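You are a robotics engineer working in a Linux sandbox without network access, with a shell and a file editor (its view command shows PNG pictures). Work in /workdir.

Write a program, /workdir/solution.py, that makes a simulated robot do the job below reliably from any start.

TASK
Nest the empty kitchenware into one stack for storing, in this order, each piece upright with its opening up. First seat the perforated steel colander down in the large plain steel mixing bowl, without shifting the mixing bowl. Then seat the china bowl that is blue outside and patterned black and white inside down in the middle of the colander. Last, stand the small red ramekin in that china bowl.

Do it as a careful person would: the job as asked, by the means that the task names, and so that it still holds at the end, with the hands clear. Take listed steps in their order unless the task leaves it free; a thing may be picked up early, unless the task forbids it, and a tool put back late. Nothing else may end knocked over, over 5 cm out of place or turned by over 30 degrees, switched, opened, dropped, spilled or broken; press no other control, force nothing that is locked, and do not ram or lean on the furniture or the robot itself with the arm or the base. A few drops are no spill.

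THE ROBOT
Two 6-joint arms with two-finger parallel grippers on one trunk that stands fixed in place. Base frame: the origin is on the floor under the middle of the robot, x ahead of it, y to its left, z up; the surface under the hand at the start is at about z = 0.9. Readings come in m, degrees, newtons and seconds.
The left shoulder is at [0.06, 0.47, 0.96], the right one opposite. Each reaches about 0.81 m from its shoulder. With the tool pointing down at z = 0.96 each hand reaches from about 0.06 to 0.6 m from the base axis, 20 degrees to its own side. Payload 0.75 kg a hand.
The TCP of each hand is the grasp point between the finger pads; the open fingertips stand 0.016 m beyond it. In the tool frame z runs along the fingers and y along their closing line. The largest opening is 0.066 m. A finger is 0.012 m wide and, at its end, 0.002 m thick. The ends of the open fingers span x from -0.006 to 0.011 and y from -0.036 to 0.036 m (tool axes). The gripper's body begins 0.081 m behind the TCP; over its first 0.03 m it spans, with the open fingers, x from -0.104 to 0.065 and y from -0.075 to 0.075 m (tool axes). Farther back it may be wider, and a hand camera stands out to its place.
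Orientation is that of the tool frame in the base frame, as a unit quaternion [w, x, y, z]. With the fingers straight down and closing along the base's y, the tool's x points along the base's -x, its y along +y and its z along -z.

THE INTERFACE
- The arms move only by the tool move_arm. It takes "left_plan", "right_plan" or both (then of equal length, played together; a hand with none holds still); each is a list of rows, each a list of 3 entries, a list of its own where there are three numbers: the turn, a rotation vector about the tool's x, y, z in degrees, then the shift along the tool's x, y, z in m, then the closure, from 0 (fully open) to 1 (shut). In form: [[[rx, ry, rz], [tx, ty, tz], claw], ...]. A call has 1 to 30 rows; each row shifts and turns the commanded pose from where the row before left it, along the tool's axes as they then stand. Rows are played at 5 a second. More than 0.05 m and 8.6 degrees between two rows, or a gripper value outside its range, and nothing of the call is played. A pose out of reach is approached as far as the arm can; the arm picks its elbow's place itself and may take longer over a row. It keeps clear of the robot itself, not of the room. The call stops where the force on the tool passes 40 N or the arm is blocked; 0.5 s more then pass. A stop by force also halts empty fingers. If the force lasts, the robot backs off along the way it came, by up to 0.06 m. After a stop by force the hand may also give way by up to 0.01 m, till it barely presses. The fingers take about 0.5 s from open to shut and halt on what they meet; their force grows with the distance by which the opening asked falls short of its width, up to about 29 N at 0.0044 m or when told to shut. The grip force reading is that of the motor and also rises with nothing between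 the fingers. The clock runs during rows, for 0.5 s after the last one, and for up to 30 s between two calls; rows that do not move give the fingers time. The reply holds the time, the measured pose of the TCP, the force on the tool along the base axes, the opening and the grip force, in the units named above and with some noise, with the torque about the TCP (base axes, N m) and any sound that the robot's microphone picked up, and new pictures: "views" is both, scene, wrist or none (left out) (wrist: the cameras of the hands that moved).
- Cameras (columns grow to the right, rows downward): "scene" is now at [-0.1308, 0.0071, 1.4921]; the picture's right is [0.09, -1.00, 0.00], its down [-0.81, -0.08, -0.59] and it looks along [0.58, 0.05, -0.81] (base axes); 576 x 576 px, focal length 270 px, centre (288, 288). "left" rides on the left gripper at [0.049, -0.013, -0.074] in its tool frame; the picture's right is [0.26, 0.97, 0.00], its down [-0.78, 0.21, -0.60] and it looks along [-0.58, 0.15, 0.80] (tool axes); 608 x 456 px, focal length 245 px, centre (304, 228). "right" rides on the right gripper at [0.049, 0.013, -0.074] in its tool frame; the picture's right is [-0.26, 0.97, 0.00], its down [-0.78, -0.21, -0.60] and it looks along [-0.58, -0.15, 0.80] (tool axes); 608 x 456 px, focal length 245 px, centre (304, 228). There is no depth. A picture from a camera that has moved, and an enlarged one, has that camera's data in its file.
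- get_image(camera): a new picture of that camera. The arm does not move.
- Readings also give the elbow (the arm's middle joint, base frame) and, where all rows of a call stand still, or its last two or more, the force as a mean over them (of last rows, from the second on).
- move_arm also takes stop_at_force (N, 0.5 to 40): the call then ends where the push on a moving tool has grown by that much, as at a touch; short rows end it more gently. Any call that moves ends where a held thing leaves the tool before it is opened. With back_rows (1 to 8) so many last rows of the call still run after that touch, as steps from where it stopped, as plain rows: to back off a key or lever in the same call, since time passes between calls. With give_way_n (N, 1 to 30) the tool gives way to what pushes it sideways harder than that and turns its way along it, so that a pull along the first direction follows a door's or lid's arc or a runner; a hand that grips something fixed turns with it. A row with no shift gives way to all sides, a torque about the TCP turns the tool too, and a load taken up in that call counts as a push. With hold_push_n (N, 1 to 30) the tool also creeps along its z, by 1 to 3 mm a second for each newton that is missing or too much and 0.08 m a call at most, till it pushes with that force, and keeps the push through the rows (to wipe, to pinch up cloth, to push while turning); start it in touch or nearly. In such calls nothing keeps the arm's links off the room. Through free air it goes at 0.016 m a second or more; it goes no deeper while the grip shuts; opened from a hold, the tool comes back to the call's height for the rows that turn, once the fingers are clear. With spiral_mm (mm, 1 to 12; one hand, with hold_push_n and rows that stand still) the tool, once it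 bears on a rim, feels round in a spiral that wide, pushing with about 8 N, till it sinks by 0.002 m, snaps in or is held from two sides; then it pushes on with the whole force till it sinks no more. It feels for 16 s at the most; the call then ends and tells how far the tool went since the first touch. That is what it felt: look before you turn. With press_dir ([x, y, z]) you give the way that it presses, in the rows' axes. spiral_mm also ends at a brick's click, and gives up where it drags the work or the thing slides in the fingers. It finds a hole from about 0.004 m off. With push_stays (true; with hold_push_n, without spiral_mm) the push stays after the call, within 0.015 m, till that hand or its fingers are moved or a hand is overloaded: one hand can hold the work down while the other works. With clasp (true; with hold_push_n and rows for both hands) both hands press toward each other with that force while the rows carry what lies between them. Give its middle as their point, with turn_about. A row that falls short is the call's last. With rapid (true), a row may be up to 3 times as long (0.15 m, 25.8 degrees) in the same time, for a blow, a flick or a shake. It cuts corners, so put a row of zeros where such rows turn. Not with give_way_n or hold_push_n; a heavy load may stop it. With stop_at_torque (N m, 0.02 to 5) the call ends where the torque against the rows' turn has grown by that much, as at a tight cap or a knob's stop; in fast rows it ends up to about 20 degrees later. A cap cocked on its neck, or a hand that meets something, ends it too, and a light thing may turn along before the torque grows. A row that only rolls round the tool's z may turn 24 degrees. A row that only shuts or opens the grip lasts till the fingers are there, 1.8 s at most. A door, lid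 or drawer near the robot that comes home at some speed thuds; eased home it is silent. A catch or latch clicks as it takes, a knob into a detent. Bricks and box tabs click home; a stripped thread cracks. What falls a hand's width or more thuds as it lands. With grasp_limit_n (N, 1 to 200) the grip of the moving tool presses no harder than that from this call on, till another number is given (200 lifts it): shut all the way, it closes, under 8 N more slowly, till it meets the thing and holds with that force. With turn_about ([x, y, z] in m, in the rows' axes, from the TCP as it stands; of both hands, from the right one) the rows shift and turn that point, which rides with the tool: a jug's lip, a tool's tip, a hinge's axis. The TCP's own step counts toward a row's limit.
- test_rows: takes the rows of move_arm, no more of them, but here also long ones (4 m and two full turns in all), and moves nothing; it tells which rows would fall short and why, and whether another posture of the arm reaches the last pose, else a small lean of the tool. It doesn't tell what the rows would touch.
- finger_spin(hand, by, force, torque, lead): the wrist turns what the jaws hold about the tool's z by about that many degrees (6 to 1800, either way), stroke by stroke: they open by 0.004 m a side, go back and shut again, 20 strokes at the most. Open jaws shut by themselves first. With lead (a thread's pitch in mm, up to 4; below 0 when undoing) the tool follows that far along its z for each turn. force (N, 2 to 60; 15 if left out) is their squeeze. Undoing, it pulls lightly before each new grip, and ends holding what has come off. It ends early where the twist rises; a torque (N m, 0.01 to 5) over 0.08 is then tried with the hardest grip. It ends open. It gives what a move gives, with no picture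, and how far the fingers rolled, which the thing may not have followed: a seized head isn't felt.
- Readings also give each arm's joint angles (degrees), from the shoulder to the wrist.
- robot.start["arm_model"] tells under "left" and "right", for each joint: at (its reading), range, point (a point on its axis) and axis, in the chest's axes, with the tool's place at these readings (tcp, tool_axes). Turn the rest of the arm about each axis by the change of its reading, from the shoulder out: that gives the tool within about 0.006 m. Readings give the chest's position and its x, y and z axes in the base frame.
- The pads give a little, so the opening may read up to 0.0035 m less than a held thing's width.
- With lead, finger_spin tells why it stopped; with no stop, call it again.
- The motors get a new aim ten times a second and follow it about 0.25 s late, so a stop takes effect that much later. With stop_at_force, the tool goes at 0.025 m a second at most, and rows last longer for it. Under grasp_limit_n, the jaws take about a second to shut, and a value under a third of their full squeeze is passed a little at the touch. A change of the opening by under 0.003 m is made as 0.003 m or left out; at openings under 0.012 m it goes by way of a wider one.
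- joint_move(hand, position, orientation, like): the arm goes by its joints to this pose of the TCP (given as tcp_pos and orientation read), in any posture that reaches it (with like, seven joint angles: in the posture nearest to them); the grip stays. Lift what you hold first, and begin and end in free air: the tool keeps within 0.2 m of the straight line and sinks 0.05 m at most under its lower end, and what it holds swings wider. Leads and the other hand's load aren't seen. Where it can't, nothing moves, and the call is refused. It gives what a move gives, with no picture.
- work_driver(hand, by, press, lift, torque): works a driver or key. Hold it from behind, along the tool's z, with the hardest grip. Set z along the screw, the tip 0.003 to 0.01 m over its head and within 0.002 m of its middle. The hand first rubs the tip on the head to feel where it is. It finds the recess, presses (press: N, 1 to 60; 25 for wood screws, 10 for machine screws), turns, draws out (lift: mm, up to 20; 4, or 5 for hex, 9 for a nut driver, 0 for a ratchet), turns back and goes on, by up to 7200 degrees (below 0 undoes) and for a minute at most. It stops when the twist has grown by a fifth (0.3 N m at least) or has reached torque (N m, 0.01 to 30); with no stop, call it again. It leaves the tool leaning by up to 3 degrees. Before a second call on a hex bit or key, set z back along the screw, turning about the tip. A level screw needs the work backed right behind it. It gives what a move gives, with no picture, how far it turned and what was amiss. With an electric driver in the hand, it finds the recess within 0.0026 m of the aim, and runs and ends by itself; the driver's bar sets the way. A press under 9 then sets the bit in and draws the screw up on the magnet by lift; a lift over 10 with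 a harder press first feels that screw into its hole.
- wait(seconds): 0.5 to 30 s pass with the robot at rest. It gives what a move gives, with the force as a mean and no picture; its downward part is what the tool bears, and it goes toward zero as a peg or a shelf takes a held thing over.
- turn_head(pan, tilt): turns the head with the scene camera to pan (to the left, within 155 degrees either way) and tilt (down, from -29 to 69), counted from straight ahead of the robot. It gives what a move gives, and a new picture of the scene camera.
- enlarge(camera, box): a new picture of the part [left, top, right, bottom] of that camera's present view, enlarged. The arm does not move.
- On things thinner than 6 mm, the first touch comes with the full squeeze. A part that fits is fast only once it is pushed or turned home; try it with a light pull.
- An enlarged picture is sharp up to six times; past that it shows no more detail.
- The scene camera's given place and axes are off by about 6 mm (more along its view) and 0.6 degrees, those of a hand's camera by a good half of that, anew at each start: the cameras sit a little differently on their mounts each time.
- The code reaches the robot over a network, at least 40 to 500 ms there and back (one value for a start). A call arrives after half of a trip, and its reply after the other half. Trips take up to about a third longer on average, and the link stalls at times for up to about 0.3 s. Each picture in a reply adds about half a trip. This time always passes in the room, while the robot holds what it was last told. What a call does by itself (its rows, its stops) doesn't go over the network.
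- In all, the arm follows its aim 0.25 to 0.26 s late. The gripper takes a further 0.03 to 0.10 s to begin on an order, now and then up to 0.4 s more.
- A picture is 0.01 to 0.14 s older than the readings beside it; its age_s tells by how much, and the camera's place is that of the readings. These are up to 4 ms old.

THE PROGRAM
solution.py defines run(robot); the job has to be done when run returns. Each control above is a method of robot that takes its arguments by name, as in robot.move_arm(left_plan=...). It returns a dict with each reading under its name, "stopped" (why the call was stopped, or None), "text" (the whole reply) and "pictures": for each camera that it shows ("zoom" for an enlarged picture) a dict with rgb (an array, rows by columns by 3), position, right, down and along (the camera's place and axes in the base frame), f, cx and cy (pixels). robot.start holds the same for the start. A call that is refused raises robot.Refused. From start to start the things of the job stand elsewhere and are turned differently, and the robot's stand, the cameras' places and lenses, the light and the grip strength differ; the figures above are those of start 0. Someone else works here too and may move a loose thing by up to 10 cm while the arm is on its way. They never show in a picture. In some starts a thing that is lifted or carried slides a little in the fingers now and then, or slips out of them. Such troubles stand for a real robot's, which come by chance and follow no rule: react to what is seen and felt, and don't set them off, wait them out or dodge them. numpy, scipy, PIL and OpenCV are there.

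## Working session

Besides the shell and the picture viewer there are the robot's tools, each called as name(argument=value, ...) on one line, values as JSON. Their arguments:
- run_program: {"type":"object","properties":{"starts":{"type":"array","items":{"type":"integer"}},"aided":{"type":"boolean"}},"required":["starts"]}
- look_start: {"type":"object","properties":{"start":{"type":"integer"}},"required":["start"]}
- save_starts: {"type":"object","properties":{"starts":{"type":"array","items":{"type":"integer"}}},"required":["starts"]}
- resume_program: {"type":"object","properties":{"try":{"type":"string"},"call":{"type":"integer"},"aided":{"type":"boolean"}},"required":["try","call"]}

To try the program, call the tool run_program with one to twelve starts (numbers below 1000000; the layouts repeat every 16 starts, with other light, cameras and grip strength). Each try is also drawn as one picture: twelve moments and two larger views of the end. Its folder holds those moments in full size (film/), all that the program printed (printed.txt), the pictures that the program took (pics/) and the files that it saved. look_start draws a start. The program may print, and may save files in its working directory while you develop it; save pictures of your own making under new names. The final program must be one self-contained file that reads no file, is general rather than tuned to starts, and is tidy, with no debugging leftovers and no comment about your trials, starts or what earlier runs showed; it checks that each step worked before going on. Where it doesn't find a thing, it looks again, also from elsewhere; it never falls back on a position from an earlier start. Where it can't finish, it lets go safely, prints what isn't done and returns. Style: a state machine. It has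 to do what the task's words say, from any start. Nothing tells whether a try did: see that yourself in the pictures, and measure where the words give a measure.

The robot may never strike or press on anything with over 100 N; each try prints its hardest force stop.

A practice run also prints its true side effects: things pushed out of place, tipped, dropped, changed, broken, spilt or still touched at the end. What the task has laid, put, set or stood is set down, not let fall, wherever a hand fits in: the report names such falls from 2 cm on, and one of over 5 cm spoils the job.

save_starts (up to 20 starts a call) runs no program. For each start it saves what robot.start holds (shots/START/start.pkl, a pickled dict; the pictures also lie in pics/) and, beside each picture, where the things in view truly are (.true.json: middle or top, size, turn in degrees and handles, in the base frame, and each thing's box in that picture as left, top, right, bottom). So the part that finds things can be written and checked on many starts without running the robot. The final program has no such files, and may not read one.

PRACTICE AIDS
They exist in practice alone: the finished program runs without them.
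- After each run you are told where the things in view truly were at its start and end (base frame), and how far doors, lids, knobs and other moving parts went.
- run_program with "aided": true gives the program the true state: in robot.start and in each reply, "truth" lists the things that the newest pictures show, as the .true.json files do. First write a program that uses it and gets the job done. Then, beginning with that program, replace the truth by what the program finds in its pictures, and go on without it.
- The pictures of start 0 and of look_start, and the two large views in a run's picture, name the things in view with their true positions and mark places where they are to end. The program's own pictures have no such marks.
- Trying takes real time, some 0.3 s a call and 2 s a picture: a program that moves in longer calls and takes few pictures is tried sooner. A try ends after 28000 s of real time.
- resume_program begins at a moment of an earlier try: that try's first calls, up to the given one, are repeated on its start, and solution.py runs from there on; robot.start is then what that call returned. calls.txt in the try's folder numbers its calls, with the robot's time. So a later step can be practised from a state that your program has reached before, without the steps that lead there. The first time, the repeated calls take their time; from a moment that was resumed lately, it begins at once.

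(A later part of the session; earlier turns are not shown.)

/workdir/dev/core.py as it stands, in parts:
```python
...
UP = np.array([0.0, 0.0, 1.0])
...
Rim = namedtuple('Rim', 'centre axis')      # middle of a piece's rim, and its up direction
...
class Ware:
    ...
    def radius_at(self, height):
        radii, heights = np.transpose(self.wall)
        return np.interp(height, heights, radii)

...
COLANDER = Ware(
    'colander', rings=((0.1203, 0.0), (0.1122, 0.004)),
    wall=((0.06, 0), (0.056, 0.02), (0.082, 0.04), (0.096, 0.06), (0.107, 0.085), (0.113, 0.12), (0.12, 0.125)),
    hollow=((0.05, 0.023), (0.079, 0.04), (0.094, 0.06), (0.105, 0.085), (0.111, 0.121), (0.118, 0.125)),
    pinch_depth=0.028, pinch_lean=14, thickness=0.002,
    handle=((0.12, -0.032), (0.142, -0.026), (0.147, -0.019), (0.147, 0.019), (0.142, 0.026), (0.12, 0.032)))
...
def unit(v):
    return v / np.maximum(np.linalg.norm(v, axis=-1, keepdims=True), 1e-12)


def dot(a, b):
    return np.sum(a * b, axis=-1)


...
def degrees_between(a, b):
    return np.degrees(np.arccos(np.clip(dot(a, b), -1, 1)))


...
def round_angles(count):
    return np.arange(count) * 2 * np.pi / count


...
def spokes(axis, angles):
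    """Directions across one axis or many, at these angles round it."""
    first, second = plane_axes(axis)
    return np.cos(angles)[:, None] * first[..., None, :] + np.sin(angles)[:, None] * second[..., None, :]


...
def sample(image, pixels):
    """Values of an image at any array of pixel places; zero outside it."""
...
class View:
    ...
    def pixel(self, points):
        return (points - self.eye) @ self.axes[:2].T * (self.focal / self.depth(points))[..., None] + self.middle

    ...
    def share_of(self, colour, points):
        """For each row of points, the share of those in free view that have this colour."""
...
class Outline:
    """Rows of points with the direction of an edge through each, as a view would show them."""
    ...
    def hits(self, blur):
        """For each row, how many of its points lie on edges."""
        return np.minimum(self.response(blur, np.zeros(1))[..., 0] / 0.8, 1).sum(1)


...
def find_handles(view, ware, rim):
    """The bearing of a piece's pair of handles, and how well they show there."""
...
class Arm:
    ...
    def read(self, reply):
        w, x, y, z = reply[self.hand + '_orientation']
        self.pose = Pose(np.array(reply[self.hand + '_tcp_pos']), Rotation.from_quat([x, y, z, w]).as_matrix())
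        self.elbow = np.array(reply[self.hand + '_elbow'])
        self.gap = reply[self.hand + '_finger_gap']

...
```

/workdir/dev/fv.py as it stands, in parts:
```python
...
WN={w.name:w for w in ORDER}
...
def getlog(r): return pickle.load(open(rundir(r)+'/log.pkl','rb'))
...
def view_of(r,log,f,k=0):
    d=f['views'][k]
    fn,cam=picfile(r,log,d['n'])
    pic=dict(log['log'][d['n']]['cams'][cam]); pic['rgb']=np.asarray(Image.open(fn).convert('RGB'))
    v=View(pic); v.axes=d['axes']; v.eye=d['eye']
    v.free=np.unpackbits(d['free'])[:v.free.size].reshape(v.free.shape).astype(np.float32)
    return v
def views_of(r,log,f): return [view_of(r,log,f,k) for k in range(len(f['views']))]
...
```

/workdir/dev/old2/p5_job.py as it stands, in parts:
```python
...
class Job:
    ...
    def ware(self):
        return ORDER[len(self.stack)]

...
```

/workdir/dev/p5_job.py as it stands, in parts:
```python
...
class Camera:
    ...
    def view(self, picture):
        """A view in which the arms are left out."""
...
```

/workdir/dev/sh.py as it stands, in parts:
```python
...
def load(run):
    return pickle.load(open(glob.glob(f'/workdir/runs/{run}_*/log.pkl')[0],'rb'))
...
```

View /workdir/runs/007_start15/film.png

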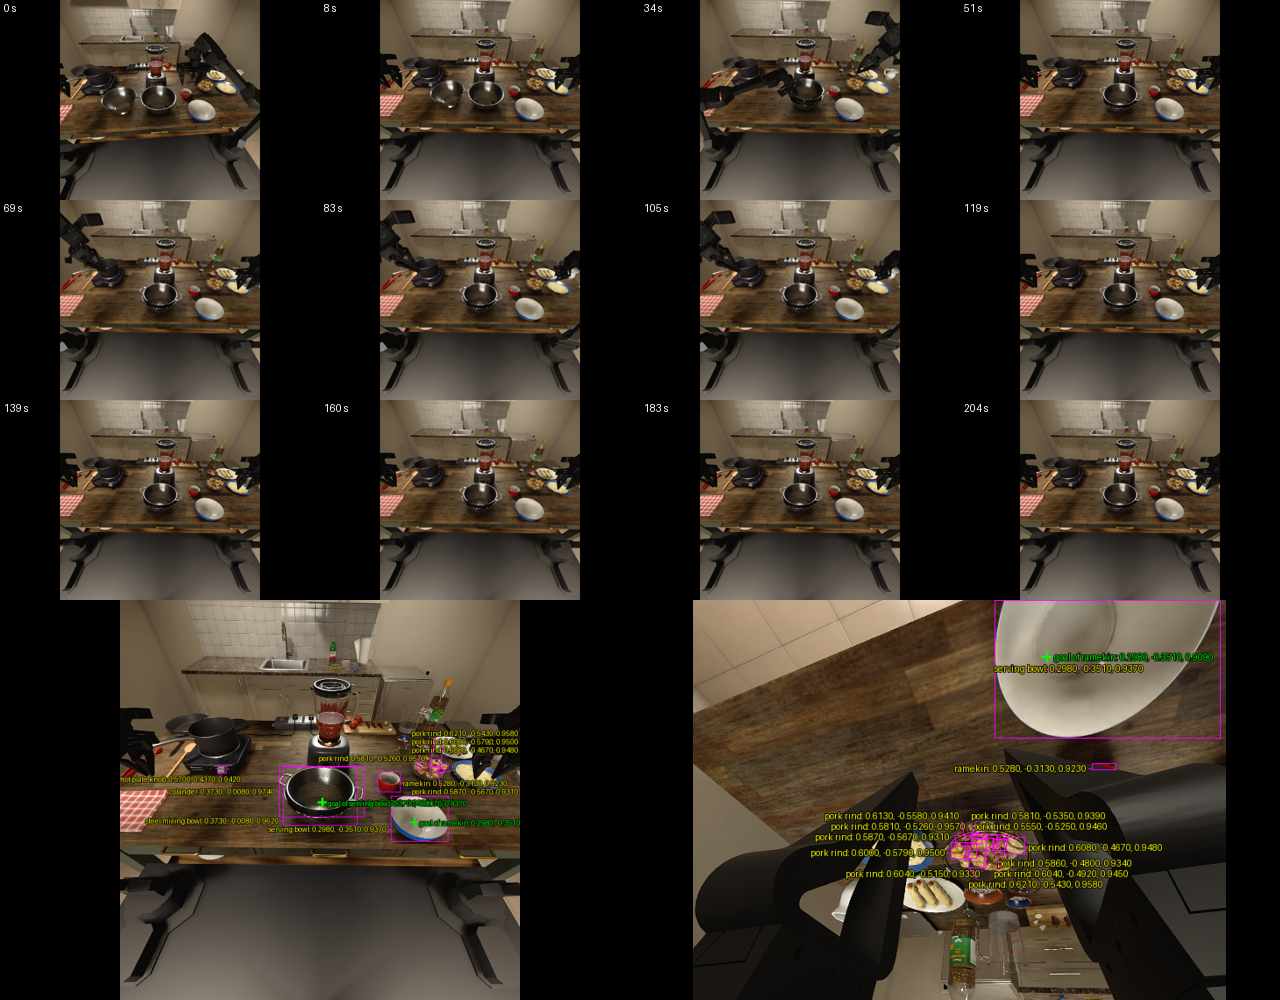

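```bash
cd /workdir/dev && cat > rel.py <<'E'
"""true poses round each release"""
import sys, glob, pickle, re, numpy as np
np.set_printoptions(precision=0,suppress=True)
N={'col':'colander','chi':'serving bowl','ram':'ramekin'}; M='steel mixing bowl'
for a in sys.argv[2:]:
  for d in sorted(glob.glob(f'/workdir/runs/{int(a):03d}_start*'),key=lambda s:int(s.split('start')[1])):
    L=pickle.load(open(d+'/log.pkl','rb'))['log']; txt=open(d+'/dev.txt').read().split('\n')
    for i,l in enumerate(txt):
        if l.startswith('== release') and l.split()[2][:3] in sys.argv[1]:
            k=N[l.split()[2][:3]]; ns=[]
            for m in txt[i+1:]:
                if m.startswith('== inspect') or m.startswith('== recover'): break
                g=re.match(r'   #(\d+) [lr] t=',m)
                if g: ns.append(int(g.group(1)))
            h='left' if 'left_plan' in L[ns[0]]['kw'] else 'right'
            n0=max(n for n in range(ns[0]) if L[n]['call']=='move_arm')
            def T(n,k):
                t=[t for t in L[n].get('truth') or [] if t['name']==k]; return t[0] if t else None
            p0=np.array(L[n0][h+'_tcp_pos']); c0=np.array(T(n0,k)['centre']); m0=np.array(T(n0,M)['centre']) if T(n0,M) else np.zeros(3)
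            u=p0-c0; u[2]=0; u/=np.linalg.norm(u); s=f"{d[-9:]:>9} {k[:3]} t{T(n0,k)['tilt']:2d}"
            for n in ns[:-1]:
                t,m=T(n,k),T(n,M); dp=np.array(L[n][h+'_tcp_pos'])-p0
                s+=f" | h{dp@u*1e3:3.0f},{dp[2]*1e3:3.0f}"
                if t: dc=np.array(t['centre'])-c0; s+=f" p{dc@u*1e3:3.0f},{dc[2]*1e3:3.0f} t{t['tilt']:2d}"
                if m: s+=f" m{(np.array(m['centre'])-m0)@u*1e3:3.0f} t{m['tilt']}"
            print(s)
E
python3 rel.py col 6 7; python3 rel.py chi 6 7; python3 rel.py ram 6 7;  sed -n '/== close_in ramekin/,$p' /workdir/runs/007_start12/dev.txt | cut -c1-185
```

```text
06_start0 col t 4 | h -0,  1 p  3, -3 t 3 m  1 t0 | h  3, 35 p  1, -3 t 5 m -1 t1 | h 10, 99 p  4, -4 t 3 m -1 t0
06_start2 col t 2 | h -0, -0 p  3, -1 t 1 m  1 t0 | h  4, 33 p  2, -1 t 4 m  1 t0 | h 11, 93 p  3, -2 t 3 m  1 t0
06_start7 col t 2 | h  0,  0 p  5, -2 t 5 m  2 t6 | h  3, 19 p  6, -6 t 3 m  5 t0 | h 13, 79 p  5, -6 t 3 m  5 t0
07_start1 col t 1 | h -0, -0 p  4, -1 t 0 m  1 t1 | h  4, 38 p  3,  0 t 6 m  2 t0 | h  8, 85 p  4, -2 t 3 m  2 t0
07_start3 col t 3 | h -1, -1 p  3,  0 t 2 m  3 t2 | h  5, 33 p  4, -3 t 5 m  3 t1 | h 11, 86 p  7, -5 t 1 m  4 t0
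07_start4 col t 3 | h  0,  4 p  1, -3 t 3 m  0 t0 | h  6, 41 p  1, -3 t 3 m -1 t0 | h 13, 93 p  1, -3 t 3 m -1 t0
07_start5 col t 2 | h -0,  0 p  3, -1 t 2 m  3 t2 | h  4, 29 p  6, -5 t 5 m  4 t1 | h 12, 93 p  9, -7 t 3 m  6 t0
07_start6 col t 3 | h -1, -2 p  2, -5 t 1 m -1 t0 | h  3, 31 p -1, -3 t 5 m -2 t1 | h  8, 74 p  3, -5 t 1 m  0 t0
07_start8 col t 3 | h -0, -0 p  4, -6 t 5 m -1 t0 | h  4, 45 p  7, -7 t 2 m  0 t0 | h  6, 70 p  7, -7 t 2 m  0 t0
07_start9 col t 4 | h -0,  5 p  2, -6 t 4 m -1 t0 | h  2, 44 p -1, -3 t 7 m -2 t1 | h  9, 95 p  3, -6 t 1 m  0 t0
7_start10 col t 3 | h -1,  0 p  3, -5 t 3 m  0 t0 | h  4, 47 p  3, -5 t 3 m  0 t0 | h  7, 83 p  3, -5 t 3 m  0 t0
7_start11 col t 4 | h -1, -2 p  2, -3 t 3 m -1 t0 | h  2, 33 p  1, -3 t 6 m -1 t1 | h  6,102 p  5, -5 t 1 m  0 t0
7_start12 col t 3 | h -1, -2 p  4, -5 t 3 m -1 t0 | h  3, 32 p  2, -4 t 5 m -1 t0 | h 13, 93 p  4, -5 t 3 m -1 t0
7_start13 col t 4 | h -0,  0 p  4, -5 t 5 m  1 t0 | h  3, 36 p  1, -3 t 7 m -1 t2 | h  9, 96 p  6, -6 t 2 m  1 t0
7_start15 col t 3 | h -1,  1 p  1, -4 t 1 m  0 t0 | h  4, 28 p 15,  3 t12 m 16 t10 | h 15, 95 p 53, -5 t 3 m 50 t0
06_start0 ser t 7 | h -0,  0 p  1, -4 t 1 m  1 t0 | h  0, 33 p -1, -4 t 1 m  1 t0 | h  5,107 p -1, -4 t 1 m  1 t0
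06_start2 ser t12 | h  2,  0 p  4,-14 t 6 m  1 t0 | h -1, 10 p  1,-11 t 9 m -2 t0 | h  7, 89 p  2,-16 t 3 m -2 t0
06_start7 ser t11 | h  0, -0 p  4, -3 t12 m -1 t0 | h  2, 28 p  9,-12 t 2 m -1 t0 | h 12,120 p  9,-12 t 2 m -1 t0
07_start1 ser t 3 | h -3,  2 p  0,-13 t 3 m  0 t0 | h  1, 35 p  1,-14 t 2 m  0 t0 | h 19,115 p  1,-14 t 2 m  0 t0
07_start3 ser t 7 | h -0, -2 p  1,-12 t 2 m -1 t0 | h  2, 26 p  1,-13 t 2 m -1 t0 | h 10,115 p  1,-13 t 2 m -1 t0
07_start4 ser t 8 | h  0,  0 p  0, -4 t 6 m  0 t0 | h  4, 39 p  6,-16 t 0 m  0 t0 | h 11, 92 p  6,-16 t 0 m  0 t0
07_start5 ser t 8 | h -0,  1 p  4, -2 t 9 m  0 t0 | h  5, 34 p 10,-14 t 1 m  1 t0 | h 18,122 p 10,-14 t 1 m  1 t0
07_start6 ser t10 | h  0, -0 p  3, -3 t11 m  0 t0 | h  2, 28 p  8,-15 t 1 m  0 t0 | h 10,112 p  8,-15 t 1 m  0 t0
07_start8 ser t 7 | h -1,  0 p  2, -1 t 8 m  0 t0 | h  3, 28 p 10,-11 t 1 m  0 t0 | h 13,126 p 10,-11 t 1 m  0 t0
07_start9 ser t 7 | h  0,  0 p  1,-15 t 1 m  0 t0 | h  3, 49 p  1,-15 t 1 m  0 t0 | h  8, 90 p  1,-15 t 1 m  0 t0
7_start10 ser t10 | h -1,  0 p  1, -1 t 9 m  0 t0 | h  2, 29 p  3, -8 t 2 m -1 t0 | h 11,125 p  3, -8 t 2 m -1 t0
7_start11 ser t 6 | h -1, -0 p  1,-10 t 1 m  0 t0 | h  2, 42 p  2,-12 t 1 m  0 t0 | h 13,102 p  2,-12 t 1 m  0 t0
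7_start12 ser t 8 | h -1,  0 p  1, -2 t 8 m -1 t0 | h  4, 40 p  6,-11 t 1 m -1 t0 | h  9,103 p  6,-11 t 1 m -1 t0
7_start13 ser t 7 | h -1,  0 p  0, -8 t 2 m  0 t0 | h  2, 41 p  0, -9 t 2 m  0 t0 | h  5,102 p  0, -9 t 2 m  0 t0
06_start0 ram t 8 | h  0,  1 p -3, -6 t 1 m  0 t0 | h  3, 23 p -3, -6 t 1 m  0 t0 | h 15,127 p -3, -6 t 1 m  0 t0
06_start2 ram t 3 | h -0, -1 p -5,-21 t 3 m  0 t0 | h  2, 17 p -5,-21 t 3 m  0 t0 | h  8,109 p -5,-21 t 3 m  0 t0
06_start7 ram t 0 | h  0, -1 p -1, -1 t 2 m  0 t0 | h  5, 23 p  0, -1 t 2 m  0 t0 | h 11,162 p  0, -1 t 2 m  0 t0
07_start1 ram t 2 | h -0, -0 p -1, -2 t 2 m  0 t0 | h  0, 32 p -1, -2 t 2 m  0 t0 | h  8,145 p -1, -2 t 2 m  0 t0
07_start3 ram t 1 | h -2,  2 p -2, -5 t 2 m  0 t0 | h -2, 39 p -2, -5 t 2 m  0 t0 | h -4,133 p -2, -5 t 2 m  0 t0
07_start4 ram t 1 | h -1,  3 p -0, -4 t 0 m  0 t0 | h -1, 18 p -0, -4 t 0 m  0 t0 | h  3,124 p -0, -4 t 0 m  0 t0
07_start5 ram t 1 | h -1, -1 p  1, -4 t 1 m  0 t0 | h  1, 37 p  1, -4 t 1 m  0 t0 | h  3,138 p  1, -4 t 1 m  0 t0
07_start6 ram t 3 | h -1,  1 p -2, -7 t 1 m  0 t0 | h -1, 33 p -2, -7 t 1 m  0 t0 | h  1,144 p -2, -7 t 1 m  0 t0
07_start8 ram t 1 | h -0,  0 p -3, -2 t 1 m  0 t0 | h  0, 32 p -3, -2 t 1 m  0 t0 | h  2,146 p -3, -2 t 1 m  0 t0
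07_start9 ram t 1 | h  0,  0 p  0,  0 t 1 m  0 t0 | h  1, 19 p  0,  0 t 1 m  0 t0 | h  7,115 p  0,  0 t 1 m  0 t0
7_start10 ram t 2 | h  0, -1 p -0, -4 t 2 m  0 t0 | h -0, 31 p -0, -4 t 2 m  0 t0 | h  3,150 p -0, -4 t 2 m  0 t0
7_start11 ram t10 | h  1, -4 p  2, -6 t 1 m  0 t0 | h -1, 31 p  2, -6 t 1 m  0 t0 | h -6,129 p  2, -6 t 1 m  0 t0
7_start12 ram t 1 | h -0,  1 p -5,-50 t 1 m  0 t0 | h -2, 19 p -5,-50 t 1 m  0 t0 | h  4, 86 p -5,-50 t 1 m  0 t0
7_start13 ram t 1 | h  0, -1 p  0,  0 t 2 m  0 t0 | h  2, 38 p  0,  0 t 2 m  0 t0 | h  4,127 p  0,  0 t 2 m  0 t0
== close_in ramekin t=159.8
   #87 fit ram r s=0.96 move=[-14.    3.2  -0.9] axis=[-1.4 -0.9] err=[-4.4  2.  -0.9] true=[ 696. -283.  923.] tilt 0
   #88 r t=163.1 p=[ 643.9 -281.7  950.6] lag=[-1.7  0.7  0.6] F=15 gap=46.3 over=-33 
   #89 r t=164.9 p=[ 646.9 -281.4  942.1] lag=[-1.6 -0.3  1.3] F=12 gap=46.3 over=-32 
== grasp ramekin t=164.9
   #90 r t=167.3 p=[ 647.5 -281.1  941.9] lag=[-1.   0.   1.1] F=22 gap=4.2 over=-32 
== lift ramekin t=167.3
   #91 r t=171.4 p=[ 652.8 -281.5 1085.6] lag=[  5.6   0.7 -27.1] F=31 gap=4.2 over=-18 
   #92 fit ram r s=0.81 move=[-2.9  3.7 -2.2] axis=[-24.7  -6.2] err=[-1.5  1.5 -1.7] true=[ 698. -280. 1086.] tilt 30
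== carry ramekin t=171.4
      plan_seating side -40 tip 3 foot [0.  0.  2.1] now [ 251.4 -271.9  122.4] grip [r 39 d 18 [ 8. 20.]] read [r 39 d 18 [ 8. 20.]]
   #93 r t=177.2 p=[ 416.7  -10.4 1097.3] lag=[  2.8   3.3 -22.9] F=13 gap=4.2 over=-19 
   #94 fit ram r s=0.93 move=[-8.2  0.8  0.2] axis=[ -9.8 -14.4] err=[-7.1  1.8  0.4] true=[ 461.   -3. 1085.] tilt 16
== lower ramekin t=177.2
   #95 fit ram sl s=0.68 move=[ 22.7   4.8 -43.2] axis=[-13.6 -12.8] err=[ 16.9   5.8 -42.8] true=[ 461.   -3. 1086.] tilt 16
   #95 fit col sl s=0.73 move=[ 0.2 -0.  -0.4] axis=[-0.3 -0.5] err=[ 7.8 -3.8 -1. ] true=[451.   0. 974.] tilt 1
      plan_seating side -40 tip -4 foot [0.  0.  2.7] now [28.6 12.2 78.8] grip [r 35 d 18 [ 5. 15.]] read [r 46 d -30 [-1. 17.]]
   #97 r t=182.4 p=[ 394.9  -24.  1081. ] lag=[-1.  -2.5 -2.2] F=29 gap=4.2 over=-12 
   #98 fit ram sl s=0.72 move=[ 0.5 -1.3 -1.7] axis=[-7.  -4.9] err=[ 13.4   0.7 -45.1] true=[ 437.  -12. 1065.] tilt 8
   #98 fit col sl s=0.73 move=[ 0.2  0.  -0.4] axis=[-0.4 -0.6] err=[ 8.  -3.7 -1. ] true=[451.   0. 974.] tilt 1
      plan_seating side -40 tip -2 foot [0.  0.  1.4] now [-1.5 -5.1 55.8] grip [r 35 d 18 [ 7. 16.]] read [r 48 d -30 [ 1. 18.]]
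   #100 r t=186.8 p=[ 401.3  -14.9 1053.8] lag=[-1.7 -1.9 -1.2] F=31 gap=4.2 over=-4 
   #101 fit ram sl s=0.62 move=[-0.3 -0.1  0.1] axis=[-3.1 -3.3] err=[ 10.6  -1.5 -45.5] true=[ 442.   -2. 1035.] tilt 4
   #101 fit col sl s=0.76 move=[ 0.3 -0.  -0.6] axis=[-0.3 -0.5] err=[ 8.  -3.8 -1.2] true=[451.   0. 974.] tilt 1
      plan_seating side -40 tip -2 foot [0.  0.  1.4] now [-0.8  2.  25.2] grip [r 34 d 19 [ 7. 16.]] read [r 48 d -29 [ 1. 17.]]
   #103 r t=191.1 p=[ 403.5  -14.2 1043.3] lag=[-0.7 -1.5  2.5] F=4 gap=4.2 over=-6 
   #104 fit ram sl s=0.66 move=[-0.2 -0.7 -0.8] axis=[-3.4 -1.4] err=[ 11.   -2.5 -45.7] true=[ 444.   -2. 1024.] tilt 3
   #104 fit col sl s=0.77 move=[ 0.4 -0.  -0.6] axis=[-0.3 -0.5] err=[ 8.  -3.9 -1.2] true=[451.   0. 974.] tilt 1
      plan_seating side -40 tip -1 foot [0.  0.  0.7] now [ 1.6  0.3 14.8] grip [r 34 d 18 [ 7. 17.]] read [r 48 d -30 [ 1. 18.]]
   #106 r t=194.9 p=[ 403.4  -12.7 1032.8] lag=[-2.2 -0.7 -1.3] F=28 gap=4.2 over=-2 
   #107 fit ram sl s=0.64 move=[ 0.9 -0.5  0.2] axis=[-1.3 -0.3] err=[  9.4  -4.3 -46.8] true=[ 444.    0. 1013.] tilt 1
   #107 fit col sl s=0.76 move=[ 0.4 -0.  -0.6] axis=[-0.2 -0.5] err=[ 8.  -3.8 -1.2] true=[451.   0. 974.] tilt 1
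      plan_seating side -40 tip -1 foot [0. 0. 1.] now [-0.8  0.   2.2] grip [r 35 d 18 [ 7. 17.]] read [r 49 d -30 [ 1. 18.]]
== release ramekin t=194.9
   #109 r t=199.3 p=[ 403.9  -12.8 1034.1] lag=[-1.7 -0.8 -0. ] F=26 gap=14.0 over=-2 
   #110 r t=201.7 p=[ 406.6  -17.7 1051.6] lag=[  1.4   1.7 -21.7] F=7 gap=14.0 over=-2 
   #111 r t=203.9 p=[ 403.8  -28.6 1119. ] lag=[  1.8   4.1 -15.1] F=29 gap=14.0 over=-17 
   #112 r t=207.7 p=[ 303.  -470.6 1157.2] lag=[ 3.  -0.5 -2.9] F=10 gap=14.0 over=-123 
== inspect ramekin t=207.7
   #113 fit ram sl s=0.96 move=[ 2.3 -0.  -0.9] axis=[-0.3 -0.6] err=[ 7.1 -3.  -0.9] true=[450.  -1. 963.] tilt 1
   #113 fit col sl s=0.73 move=[ 0.2  0.1 -0.5] axis=[-0.2 -0.5] err=[ 7.8 -3.7 -1.1] true=[451.   0. 974.] tilt 1
   #115 l t=212.9 p=[ 300.9  469.6 1162.6] lag=[ 0.7 -0.3  2.5] F=7 gap=14.3 over=-123 
All pieces are nested.
 END mixing bowl [0.452, 0.0, 0.962] tilt 0 [0.9, 1.025]
 END colander [0.451, 0.0, 0.974] tilt 1 [0.909, 1.04]
 END china bowl [0.448, -0.001, 0.971] tilt 1 [0.932, 1.011]
 END ramekin [0.45, -0.001, 0.963] tilt 1 [0.939, 0.987]
```

```bash
cd /workdir/runs; grep -B1 "not where it was" 007_start{4,9,10,13}/dev.txt | grep fit | cut -c1-170; grep -A3 "== locate colander" 007_start10/dev.txt | grep fit | cut -c1-170; echo; sed -n '/== close_in ramekin/,/== sight_stack ramekin/p' 007_start6/dev.txt | head -24 | cut -c1-200; echo; sed -n '/== close_in ramekin/,/== sight_stack ramekin/p' 007_start8/dev.txt | head -20| cut -c1-200; echo; sed -n '/== lower ramekin/,/== release ramekin/p' 006_start2/dev.txt | tail -9 | cut -c1-200; cd ../dev; python3 fv.py 2 1.1 7_12:95,101
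```

```text
007_start4/dev.txt-   #12 fit col l s=0.16 FAIL move=[28.7  1.7 -0.2] axis=[ 1.3 -0.2] err=[-35.4   4.1  -0.7] true=[480. 333. 963.] tilt 0
007_start9/dev.txt-   #12 fit col r s=0.23 FAIL move=[-4.9  4.3  3. ] axis=[-0.7  0.3] err=[ 223.8 -877.6    3.5] true=[410. 280. 962.] tilt 0
007_start9/dev.txt-   #62 fit chi r s=0.46 FAIL move=[-19.4   8.3  10.7] axis=[0.4 2.3] err=[-31.2 -60.8  10.3] true=[ 343. -292.  938.] tilt 0
007_start10/dev.txt-   #13 fit col l s=0.32 FAIL move=[-15.4  44.7  15.6] axis=[ 4.4 -1.5] err=[ -2.1 -45.3  16.3] true=[391. 318. 962.] tilt 0
007_start10/dev.txt-   #26 fit col r s=0.23 FAIL move=[ -5.2 -18.9   4.2] axis=[ 0.7 -2.2] err=[ 239.5 -960.8    4.7] true=[391. 318. 962.] tilt 0
007_start13/dev.txt-   #49 fit chi r s=0.33 FAIL move=[-15.    4.9  -9.6] axis=[-1.   1.4] err=[ 1.4 60.8 -9. ] true=[ 360. -382.  937.] tilt 0
   #6 fit col s s=0.70 move=[ 3.7 -1.7 -4.1] axis=[-0.  -0.1] err=[ 3.7 -1.6 -3.6] true=[410. 230. 962.] tilt 0
   #19 fit col s s=0.43 move=[ 12.5   5.4 -10. ] axis=[-1.  -4.8] err=[ 262.6 -952.3   -9.3] true=[391. 318. 962.] tilt 0
   #32 fit col s s=0.47 move=[ 7.   1.  -6.4] axis=[-0.8 -5.1] err=[ 256.8 -946.5   -5.6] true=[391. 318. 962.] tilt 0
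   #33 fit col s s=0.72 move=[ 3.   1.3 -2.5] axis=[-0.   0.1] err=[ 2.1 -1.8 -2. ] true=[391. 318. 962.] tilt 0

== close_in ramekin t=108.3
   #87 fit ram r s=0.89 move=[-1.1 -1.5 -6.3] axis=[-1.6  3.8] err=[-0.  -6.4 -6.2] true=[ 668. -308.  923.] tilt 0
   #88 r t=110.6 p=[ 629.5 -291.1  946.9] lag=[0.7 0.1 5.2] F=9 gap=45.6 over=-25 
   #89 r t=112.1 p=[ 629.7 -290.3  931.6] lag=[-1.   0.1  2. ] F=9 gap=45.6 over=-24 
== grasp ramekin t=112.1
   #90 r t=113.9 p=[ 630.3 -290.5  931.9] lag=[-0.4 -0.1  2.3] F=6 gap=5.3 over=-24 
== lift ramekin t=113.9
   #91 r t=118.0 p=[ 631.5 -290.9 1092.3] lag=[  4.    1.3 -23.7] F=11 gap=0.0 over=-17 stopped in row 16 (right hand): the held thing left the tool; the commanded pose is now the measured one heard: 
ramekin: a move was stopped: stopped in row 16 (right hand): the held thing left the tool; the commanded pose is now the measured one
== recover ramekin t=118.0
   #92 r t=119.8 p=[ 631.3 -290.9 1091.9] lag=[-0.2  0.  -0.4] F=13 gap=13.9 over=-10 
   #93 r t=121.7 p=[ 624.1 -294.  1113.4] lag=[  3.2   2.9 -16.9] F=14 gap=13.9 over=-2 
   #94 r t=123.0 p=[ 617.7 -296.8 1135.6] lag=[  3.4   3.4 -12.4] F=29 gap=13.9 over=-18 
   #95 r t=127.8 p=[ 302.9 -468.8 1158.8] lag=[ 3.   1.1 -1.2] F=15 gap=13.9 over=-115 
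   #97 l t=131.5 p=[ 297.9  469.9 1166.6] lag=[-2.2 -0.2  6.6] F=6 gap=13.6 over=-123 
== locate ramekin t=131.5
   #99 fit ram s s=0.79 move=[ 13.1  -1.2 -11.7] axis=[ 0.3 -1.2] err=[ 17.   -9.8 -11.7] true=[ 616. -241.  923.] tilt 0
      colour_match 0.22
      plan_pinch right 177 [r 43 d 18 [ 4. 18.]] gap 0.046 cost 2.0
== sight_stack ramekin t=132.6
== close_in ramekin t=143.3
   #106 fit ram r s=0.94 move=[ -1.9   1.4 -10.4] axis=[-2.1  6.6] err=[  0.4  -6.2 -10.2] true=[ 616. -241.  923.] tilt 0
   #107 r t=145.4 p=[ 573.2 -246.2  945.7] lag=[ 0.7 -1.8 -3.2] F=7 gap=45.9 over=-30 
   #108 r t=147.2 p=[ 572.5 -243.9  930. ] lag=[ 0.1 -0.8 -4.9] F=8 gap=45.9 over=-33 

== close_in ramekin t=128.6
   #93 fit ram r s=0.91 move=[  6.4   0.6 -10.8] axis=[ 1.4 -2.1] err=[ -1.1  -5.3 -10.8] true=[ 644. -270.  923.] tilt 0
   #94 r t=131.3 p=[ 603.2 -276.1  947. ] lag=[ 1.5 -0.5  4.3] F=9 gap=45.6 over=-21 
   #95 r t=133.0 p=[ 601.  -272.9  932.7] lag=[1.6 0.  3. ] F=9 gap=45.6 over=-25 
== grasp ramekin t=133.0
   #96 r t=134.8 p=[ 600.  -272.6  931.4] lag=[0.6 0.3 1.7] F=10 gap=0.0 over=-25 
ramekin: it is not in the fingers
== recover ramekin t=134.8
   #97 r t=136.8 p=[ 600.  -272.6  928.9] lag=[ 0.6  0.3 -0.8] F=11 gap=14.0 over=-25 
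   #98 r t=139.1 p=[ 597.  -277.2  954.2] lag=[ -0.9   2.5 -14.9] F=15 gap=14.0 over=-15 
   #99 r t=141.9 p=[ 593.6 -310.1 1114.5] lag=[  5.9  -0.3 -21.1] F=7 gap=14.0 over=-16 
   #100 r t=145.8 p=[ 306.3 -472.6 1156.8] lag=[ 6.4 -2.4 -3.2] F=14 gap=14.0 over=-123 
   #101 l t=148.9 p=[ 298.1  467.6 1163.9] lag=[-2.  -2.2  3.9] F=8 gap=13.7 over=-123 
== locate ramekin t=148.9
   #103 fit ram s s=0.94 move=[ 1.   1.7 -1.5] axis=[0.2 2. ] err=[-5.  -8.1 -1.5] true=[ 731. -311.  923.] tilt 0
      colour_match 1.00
      plan_pinch right 173 [r 45 d 17 [21. 18.]] gap 0.046 cost 9.3
== sight_stack ramekin t=150.1
== close_in ramekin t=162.5
   #110 fit ram r s=0.88 move=[ 8.4  3.2 -7.5] axis=[0.2 0.7] err=[ 1.  -3.6 -7.5] true=[ 731. -311.  923.] tilt 0

   #111 r t=134.7 p=[ 416.    29.2 1013.1] lag=[ 1.6 -2.1 -5.4] F=3 gap=4.3 over=-3 
   #112 fit ram sl s=0.94 move=[-0.6  0.5  1.3] axis=[-4.  -2.4] err=[ 3.5  1.  -0.5] true=[456.  47. 994.] tilt 5
   #112 fit col sl s=0.72 move=[-0.  -0.   0.1] axis=[ 3.5 -1.3] err=[ 2.6  0.6 -0. ] true=[457.  54. 974.] tilt 3
      plan_seating side -30 tip -3 foot [ 0.   0.  18.2] now [-1.2 -0.2 12.3] grip [r 41 d 20 [ 9. 23.]] read [r 46 d 14 [ 6. 26.]]
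   #114 r t=136.8 p=[ 417.1   30.5 1003.3] lag=[ 1.1 -2.3 -8.8] F=33 gap=4.3 over=-2 
   #115 fit ram sl s=0.94 move=[ 0.1 -0.  -0. ] axis=[-2.9 -1.8] err=[ 3.6  1.5 -0.5] true=[457.  47. 983.] tilt 3
   #115 fit col sl s=0.71 move=[-0.   0.1  0.5] axis=[ 3.7 -1.1] err=[2.4 0.5 0.4] true=[457.  54. 974.] tilt 3
      plan_seating side -30 tip -3 foot [-1.9 -0.8 17.5] now [1.3 0.8 2. ] grip [r 41 d 20 [ 9. 23.]] read [r 46 d 14 [ 6. 26.]]
== release ramekin t=136.8
```

View /workdir/pics/a.png

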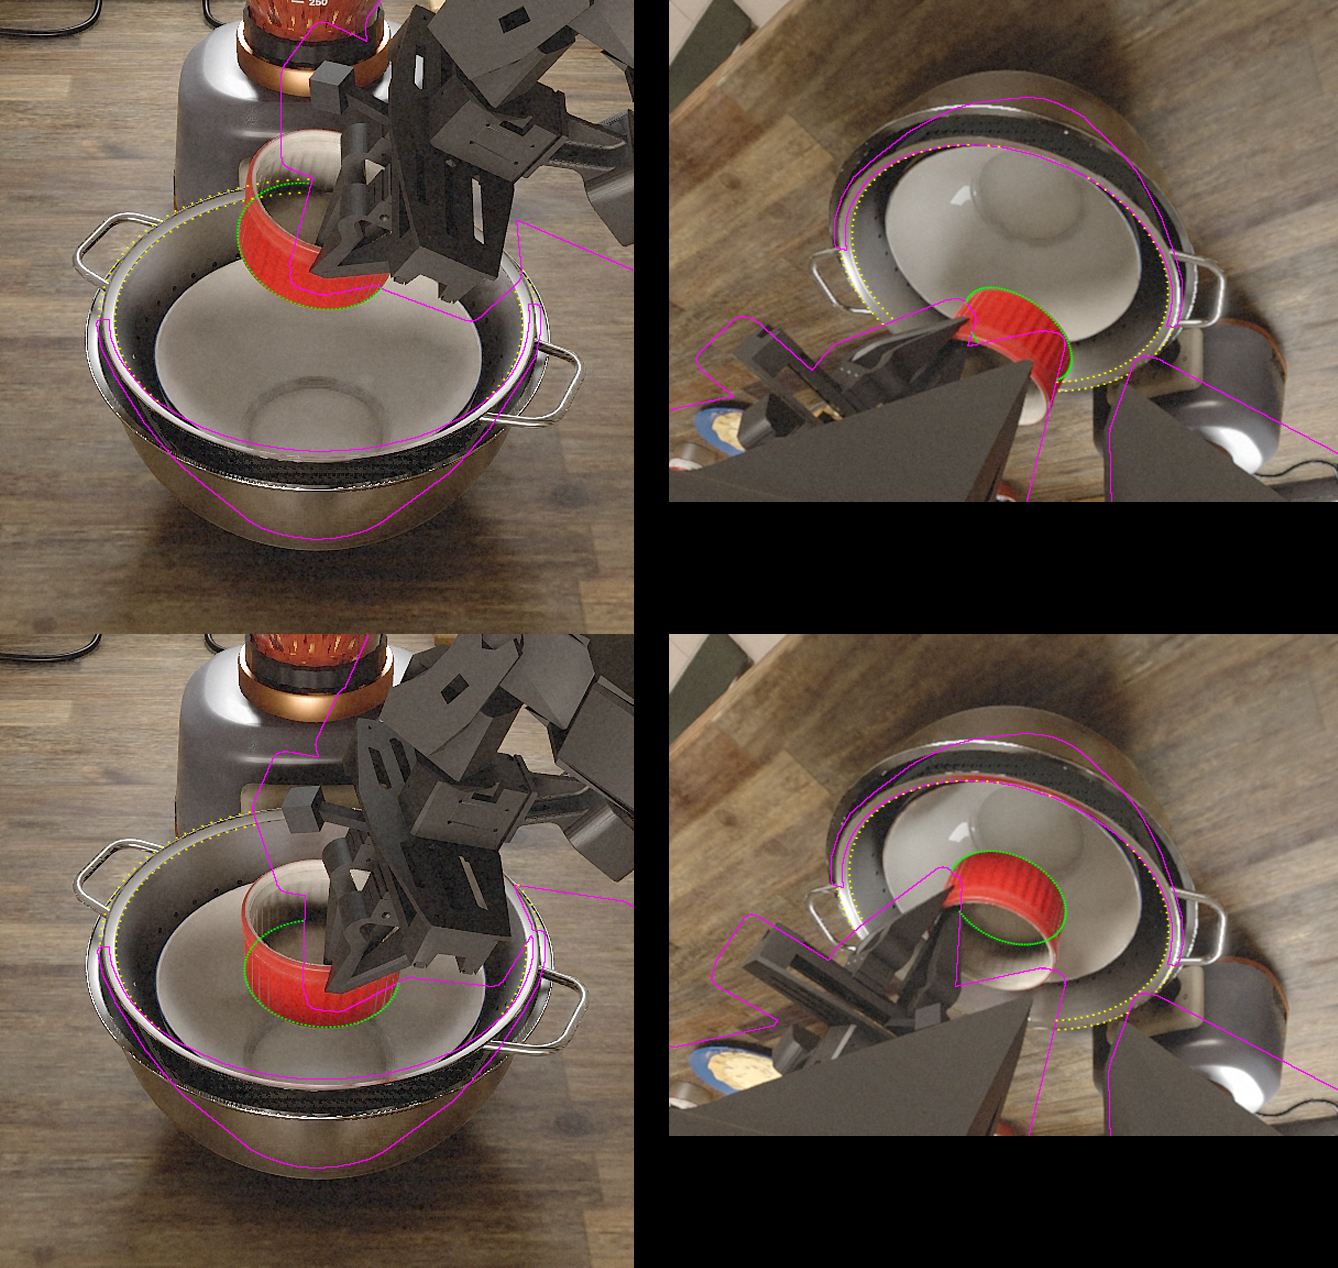

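```bash
cd /workdir/dev && cat > t14.py <<'E'
from fv import *
np.set_printoptions(precision=2,suppress=True)
def shares(view,ware,centres,axis):
    toward = unit(np.cross(axis, np.cross(view.eye - centres, axis)))[:, None]
    angles = np.linspace(-1.1, 1.1, 9)[:, None]
    near = np.cos(angles) * toward + np.sin(angles) * np.cross(axis, toward)
    outside = np.concatenate([centres[:, None] + ware.radius_at(ware.height - depth) * near - depth * axis for depth in (0.012, 0.022)],1)
    inside = np.concatenate([centres[:, None] - part * ware.radius * near for part in (0.6, 0.8)],1)
    return view.share_of(ware.colour,outside)[0], view.share_of('white',inside)[0], np.median(sample(view.rgb,view.pixel(outside))[0],0), np.median(sample(view.rgb,view.pixel(inside))[0],0)
rows=[]
for d in sorted(glob.glob('/workdir/runs/00[67]_start*')):
    r=f"{int(d.split('/')[-1][:3])}_{d.split('start')[1]}"; log=getlog(r); seen=set()
    for f in log['fits']:
        if f['state'] in('locate','survey') and f['shift']==.016:
            w=WN[f['ware']]; rim=Rim(*f['rim']); good=np.linalg.norm(rim.centre-w.height/2*UP-f['truth']['centre'])<.04
            if (w.name,good) in seen: continue
            seen.add((w.name,good))
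            v=view_of(r,log,f)
            if w.colour: x=shares(v,w,rim.centre[None],rim.axis); x=f'{x[0]:.2f} {x[1]:.2f} {x[2].round()} {x[3].round()}'
            else:
                ins=rim.centre+np.concatenate([k*w.radius*spokes(UP,round_angles(24)) for k in(.3,.5,.7)])
                x=f'h {find_handles(v,COLANDER,rim)[1]:.2f} {np.median(sample(v.rgb,v.pixel(ins)),0).round()}'
            rows.append(f"{w.name[:3]} {'true ' if good else 'FALSE'} {r:5} s={f['support']:.2f} tilt {degrees_between(rim.axis,UP):.1f} {x}")
print('\n'.join(sorted(rows)))
E
python3 t14.py
```

```text
chi true  6_0   s=0.96 tilt 0.4 0.89 1.00 [ 48.  88. 147.] [251. 227. 197.]
chi true  6_2   s=0.99 tilt 0.3 0.78 1.00 [26. 43. 75.] [168. 148. 124.]
chi true  6_7   s=0.99 tilt 0.1 0.78 1.00 [24. 47. 97.] [180. 169. 153.]
chi true  7_1   s=0.99 tilt 0.6 0.72 1.00 [20. 27. 56.] [158. 145. 131.]
chi true  7_10  s=0.96 tilt 0.3 0.78 1.00 [ 26.  62. 125.] [184. 185. 184.]
chi true  7_11  s=0.99 tilt 0.3 0.72 1.00 [22. 37. 74.] [146. 136. 119.]
chi true  7_12  s=0.99 tilt 0.4 0.94 1.00 [ 26.  58. 112.] [189. 170. 153.]
chi true  7_13  s=0.98 tilt 0.4 0.72 1.00 [ 30.  66. 119.] [187. 174. 159.]
chi true  7_3   s=0.96 tilt 0.5 0.72 1.00 [ 27.  57. 104.] [178. 163. 151.]
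chi true  7_4   s=0.97 tilt 0.5 0.72 1.00 [ 42.  60. 106.] [167. 162. 145.]
chi true  7_5   s=0.99 tilt 0.3 0.78 1.00 [32. 45. 85.] [152. 145. 135.]
chi true  7_6   s=0.95 tilt 0.2 0.78 1.00 [ 45.  88. 156.] [251. 239. 220.]
chi true  7_8   s=0.99 tilt 0.4 0.67 1.00 [24. 28. 62.] [141. 129. 112.]
chi true  7_9   s=0.93 tilt 0.2 0.72 1.00 [ 41.  79. 130.] [231. 207. 184.]
col FALSE 7_10  s=0.43 tilt 4.9 h 0.21 [188. 173. 123.]
col FALSE 7_15  s=0.46 tilt 2.6 h 0.26 [203. 195. 132.]
col FALSE 7_9   s=0.41 tilt 4.7 h 0.24 [206. 177. 128.]
col true  6_0   s=0.56 tilt 0.3 h 0.69 [67. 54. 38.]
col true  6_2   s=0.62 tilt 0.1 h 0.74 [58. 48. 34.]
col true  6_7   s=0.78 tilt 0.1 h 0.70 [66. 56. 47.]
col true  7_1   s=0.71 tilt 0.5 h 0.75 [65. 54. 43.]
col true  7_10  s=0.70 tilt 0.1 h 0.76 [50. 43. 35.]
col true  7_11  s=0.66 tilt 0.2 h 0.73 [63. 52. 36.]
col true  7_12  s=0.66 tilt 0.3 h 0.72 [60. 48. 38.]
col true  7_13  s=0.65 tilt 0.3 h 0.71 [58. 47. 36.]
col true  7_15  s=0.69 tilt 0.3 h 0.67 [64. 54. 39.]
col true  7_3   s=0.65 tilt 0.2 h 0.73 [59. 47. 35.]
col true  7_4   s=0.75 tilt 0.3 h 0.81 [56. 49. 37.]
col true  7_5   s=0.73 tilt 0.2 h 0.73 [68. 61. 51.]
col true  7_6   s=0.62 tilt 0.2 h 0.79 [58. 48. 38.]
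col true  7_8   s=0.72 tilt 0.2 h 0.72 [80. 67. 55.]
col true  7_9   s=0.60 tilt 0.3 h 0.71 [63. 51. 38.]
mix FALSE 7_1   s=0.40 tilt 3.2 h 0.26 [222. 197. 134.]
mix true  6_0   s=0.63 tilt 1.1 h 0.12 [60. 49. 34.]
mix true  6_2   s=0.77 tilt 0.4 h 0.11 [47. 39. 28.]
mix true  6_7   s=0.81 tilt 0.4 h 0.11 [61. 52. 40.]
mix true  7_1   s=0.73 tilt 0.7 h 0.21 [75. 62. 48.]
mix true  7_10  s=0.77 tilt 0.2 h 0.12 [44. 38. 30.]
mix true  7_11  s=0.61 tilt 0.6 h 0.16 [51. 41. 30.]
mix true  7_12  s=0.68 tilt 1.0 h 0.10 [56. 46. 37.]
mix true  7_13  s=0.66 tilt 1.0 h 0.12 [49. 40. 31.]
mix true  7_15  s=0.71 tilt 1.2 h 0.15 [54. 46. 34.]
mix true  7_3   s=0.72 tilt 0.6 h 0.14 [47. 37. 29.]
mix true  7_4   s=0.76 tilt 0.3 h 0.14 [52. 45. 34.]
mix true  7_5   s=0.74 tilt 0.6 h 0.11 [56. 49. 41.]
mix true  7_6   s=0.68 tilt 0.3 h 0.14 [50. 41. 31.]
mix true  7_8   s=0.76 tilt 0.6 h 0.16 [69. 60. 50.]
mix true  7_9   s=0.65 tilt 0.8 h 0.16 [55. 45. 34.]
ram true  6_0   s=0.91 tilt 0.5 1.00 1.00 [184.  17.  11.] [222. 200. 172.]
ram true  6_2   s=0.96 tilt 0.2 1.00 1.00 [106.  10.   8.] [152. 131. 107.]
ram true  6_7   s=0.86 tilt 1.5 0.28 0.94 [75. 57. 45.] [110.  92.  76.]
ram true  7_1   s=0.95 tilt 1.1 1.00 1.00 [55.  9.  9.] [104.  85.  72.]
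ram true  7_10  s=0.93 tilt 1.7 0.94 1.00 [59.  7.  7.] [100.  88.  79.]
ram true  7_11  s=0.94 tilt 0.8 1.00 1.00 [82.  8.  6.] [130. 116.  96.]
ram true  7_12  s=0.93 tilt 0.1 1.00 1.00 [126.  11.   8.] [168. 148. 131.]
ram true  7_13  s=0.91 tilt 0.8 1.00 1.00 [142.  14.  10.] [173. 157. 143.]
ram true  7_3   s=0.92 tilt 1.1 1.00 1.00 [115.  10.   7.] [157. 143. 131.]
ram true  7_4   s=0.97 tilt 1.0 1.00 1.00 [82.  9.  8.] [116. 105.  90.]
ram true  7_5   s=0.96 tilt 0.7 1.00 1.00 [77.  8.  7.] [127. 116. 107.]
ram true  7_6   s=0.94 tilt 0.7 1.00 1.00 [123.  10.   9.] [169. 157. 139.]
ram true  7_8   s=0.95 tilt 1.6 1.00 1.00 [69.  9.  8.] [142. 119. 100.]
ram true  7_9   s=0.97 tilt 0.4 1.00 1.00 [139.  11.   9.] [174. 152. 131.]
```

```bash
cd /workdir/dev && cat > t15.py <<'E'
from fv import *
import dataclasses
# where is the ramekin's foot edge?
rs=np.arange(.039,.0465,.0005); ds=np.arange(.038,.0485,.0005); acc=np.zeros((len(rs),len(ds))); n=0
for r in('7_1','7_3','7_4','7_5','7_9','7_11','7_13'):
    log=getlog(r)
    for f in [f for f in log['fits'] if f['ware']=='ramekin' and f['state']=='lower'][:3]:
        rim=Rim(*f['rim'])
        for v in views_of(r,log,f):
            rad=spokes(rim.axis,round_angles(120)); ok=dot(rad,unit(v.eye-rim.centre))>.15
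            P=np.array([rim.centre+a*rad[ok]-d*rim.axis for a in rs for d in ds])
            o=Outline(v,P,np.cross(rim.axis,rad[ok])[None])
            if o.seen.mean()>.4: acc+=(o.hits(1.2)/np.maximum(o.seen.sum(1),1)).reshape(acc.shape); n+=1
acc/=n; print(n); np.set_printoptions(precision=2,linewidth=200); print(ds*1000)
for a,row in zip(rs,acc): print(f'{a*1000:.1f}',(row*100).astype(int))
E
python3 t15.py
```

```text
42
[38.  38.5 39.  39.5 40.  40.5 41.  41.5 42.  42.5 43.  43.5 44.  44.5 45.  45.5 46.  46.5 47.  47.5 48.  48.5]
39.0 [13 13 13 13 13 13 13 13 13 13 13 13 14 15 17 19 22 27 33 41 49 56]
39.5 [13 13 13 13 13 13 13 13 13 13 13 14 15 17 20 23 29 36 44 52 59 63]
40.0 [12 12 12 12 12 12 12 12 12 13 14 15 18 21 25 31 39 48 55 62 65 66]
40.5 [12 12 12 12 12 12 12 13 13 14 16 19 22 27 34 42 51 59 64 68 67 62]
41.0 [12 12 12 12 13 13 13 14 15 18 20 25 30 37 46 54 62 67 69 67 61 53]
41.5 [13 13 13 13 14 15 16 17 19 23 27 33 40 49 58 64 68 69 66 59 50 40]
42.0 [14 14 15 15 16 17 19 22 25 30 36 43 52 60 66 69 68 64 56 46 36 27]
42.5 [16 16 17 18 19 21 23 27 32 38 46 54 61 66 67 66 60 51 41 31 23 17]
43.0 [17 18 19 20 22 25 28 33 39 47 54 60 64 65 62 55 46 36 26 19 13 10]
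43.5 [18 19 21 23 25 29 34 40 47 53 59 62 61 57 50 41 31 22 15 10  8  6]
44.0 [19 20 22 25 29 34 39 46 52 56 58 57 52 45 35 26 18 12  8  6  5  5]
44.5 [20 22 25 28 33 38 44 49 53 54 52 47 40 31 22 15 10  7  5  5  5  5]
45.0 [21 24 28 32 37 42 47 50 50 48 43 36 28 20 13  8  6  5  5  5  5  5]
45.5 [23 27 31 35 40 44 47 47 44 39 32 25 18 12  8  6  5  5  5  5  5  5]
46.0 [26 30 34 38 42 44 44 41 36 30 23 16 11  8  6  5  5  5  5  5  5  5]
```

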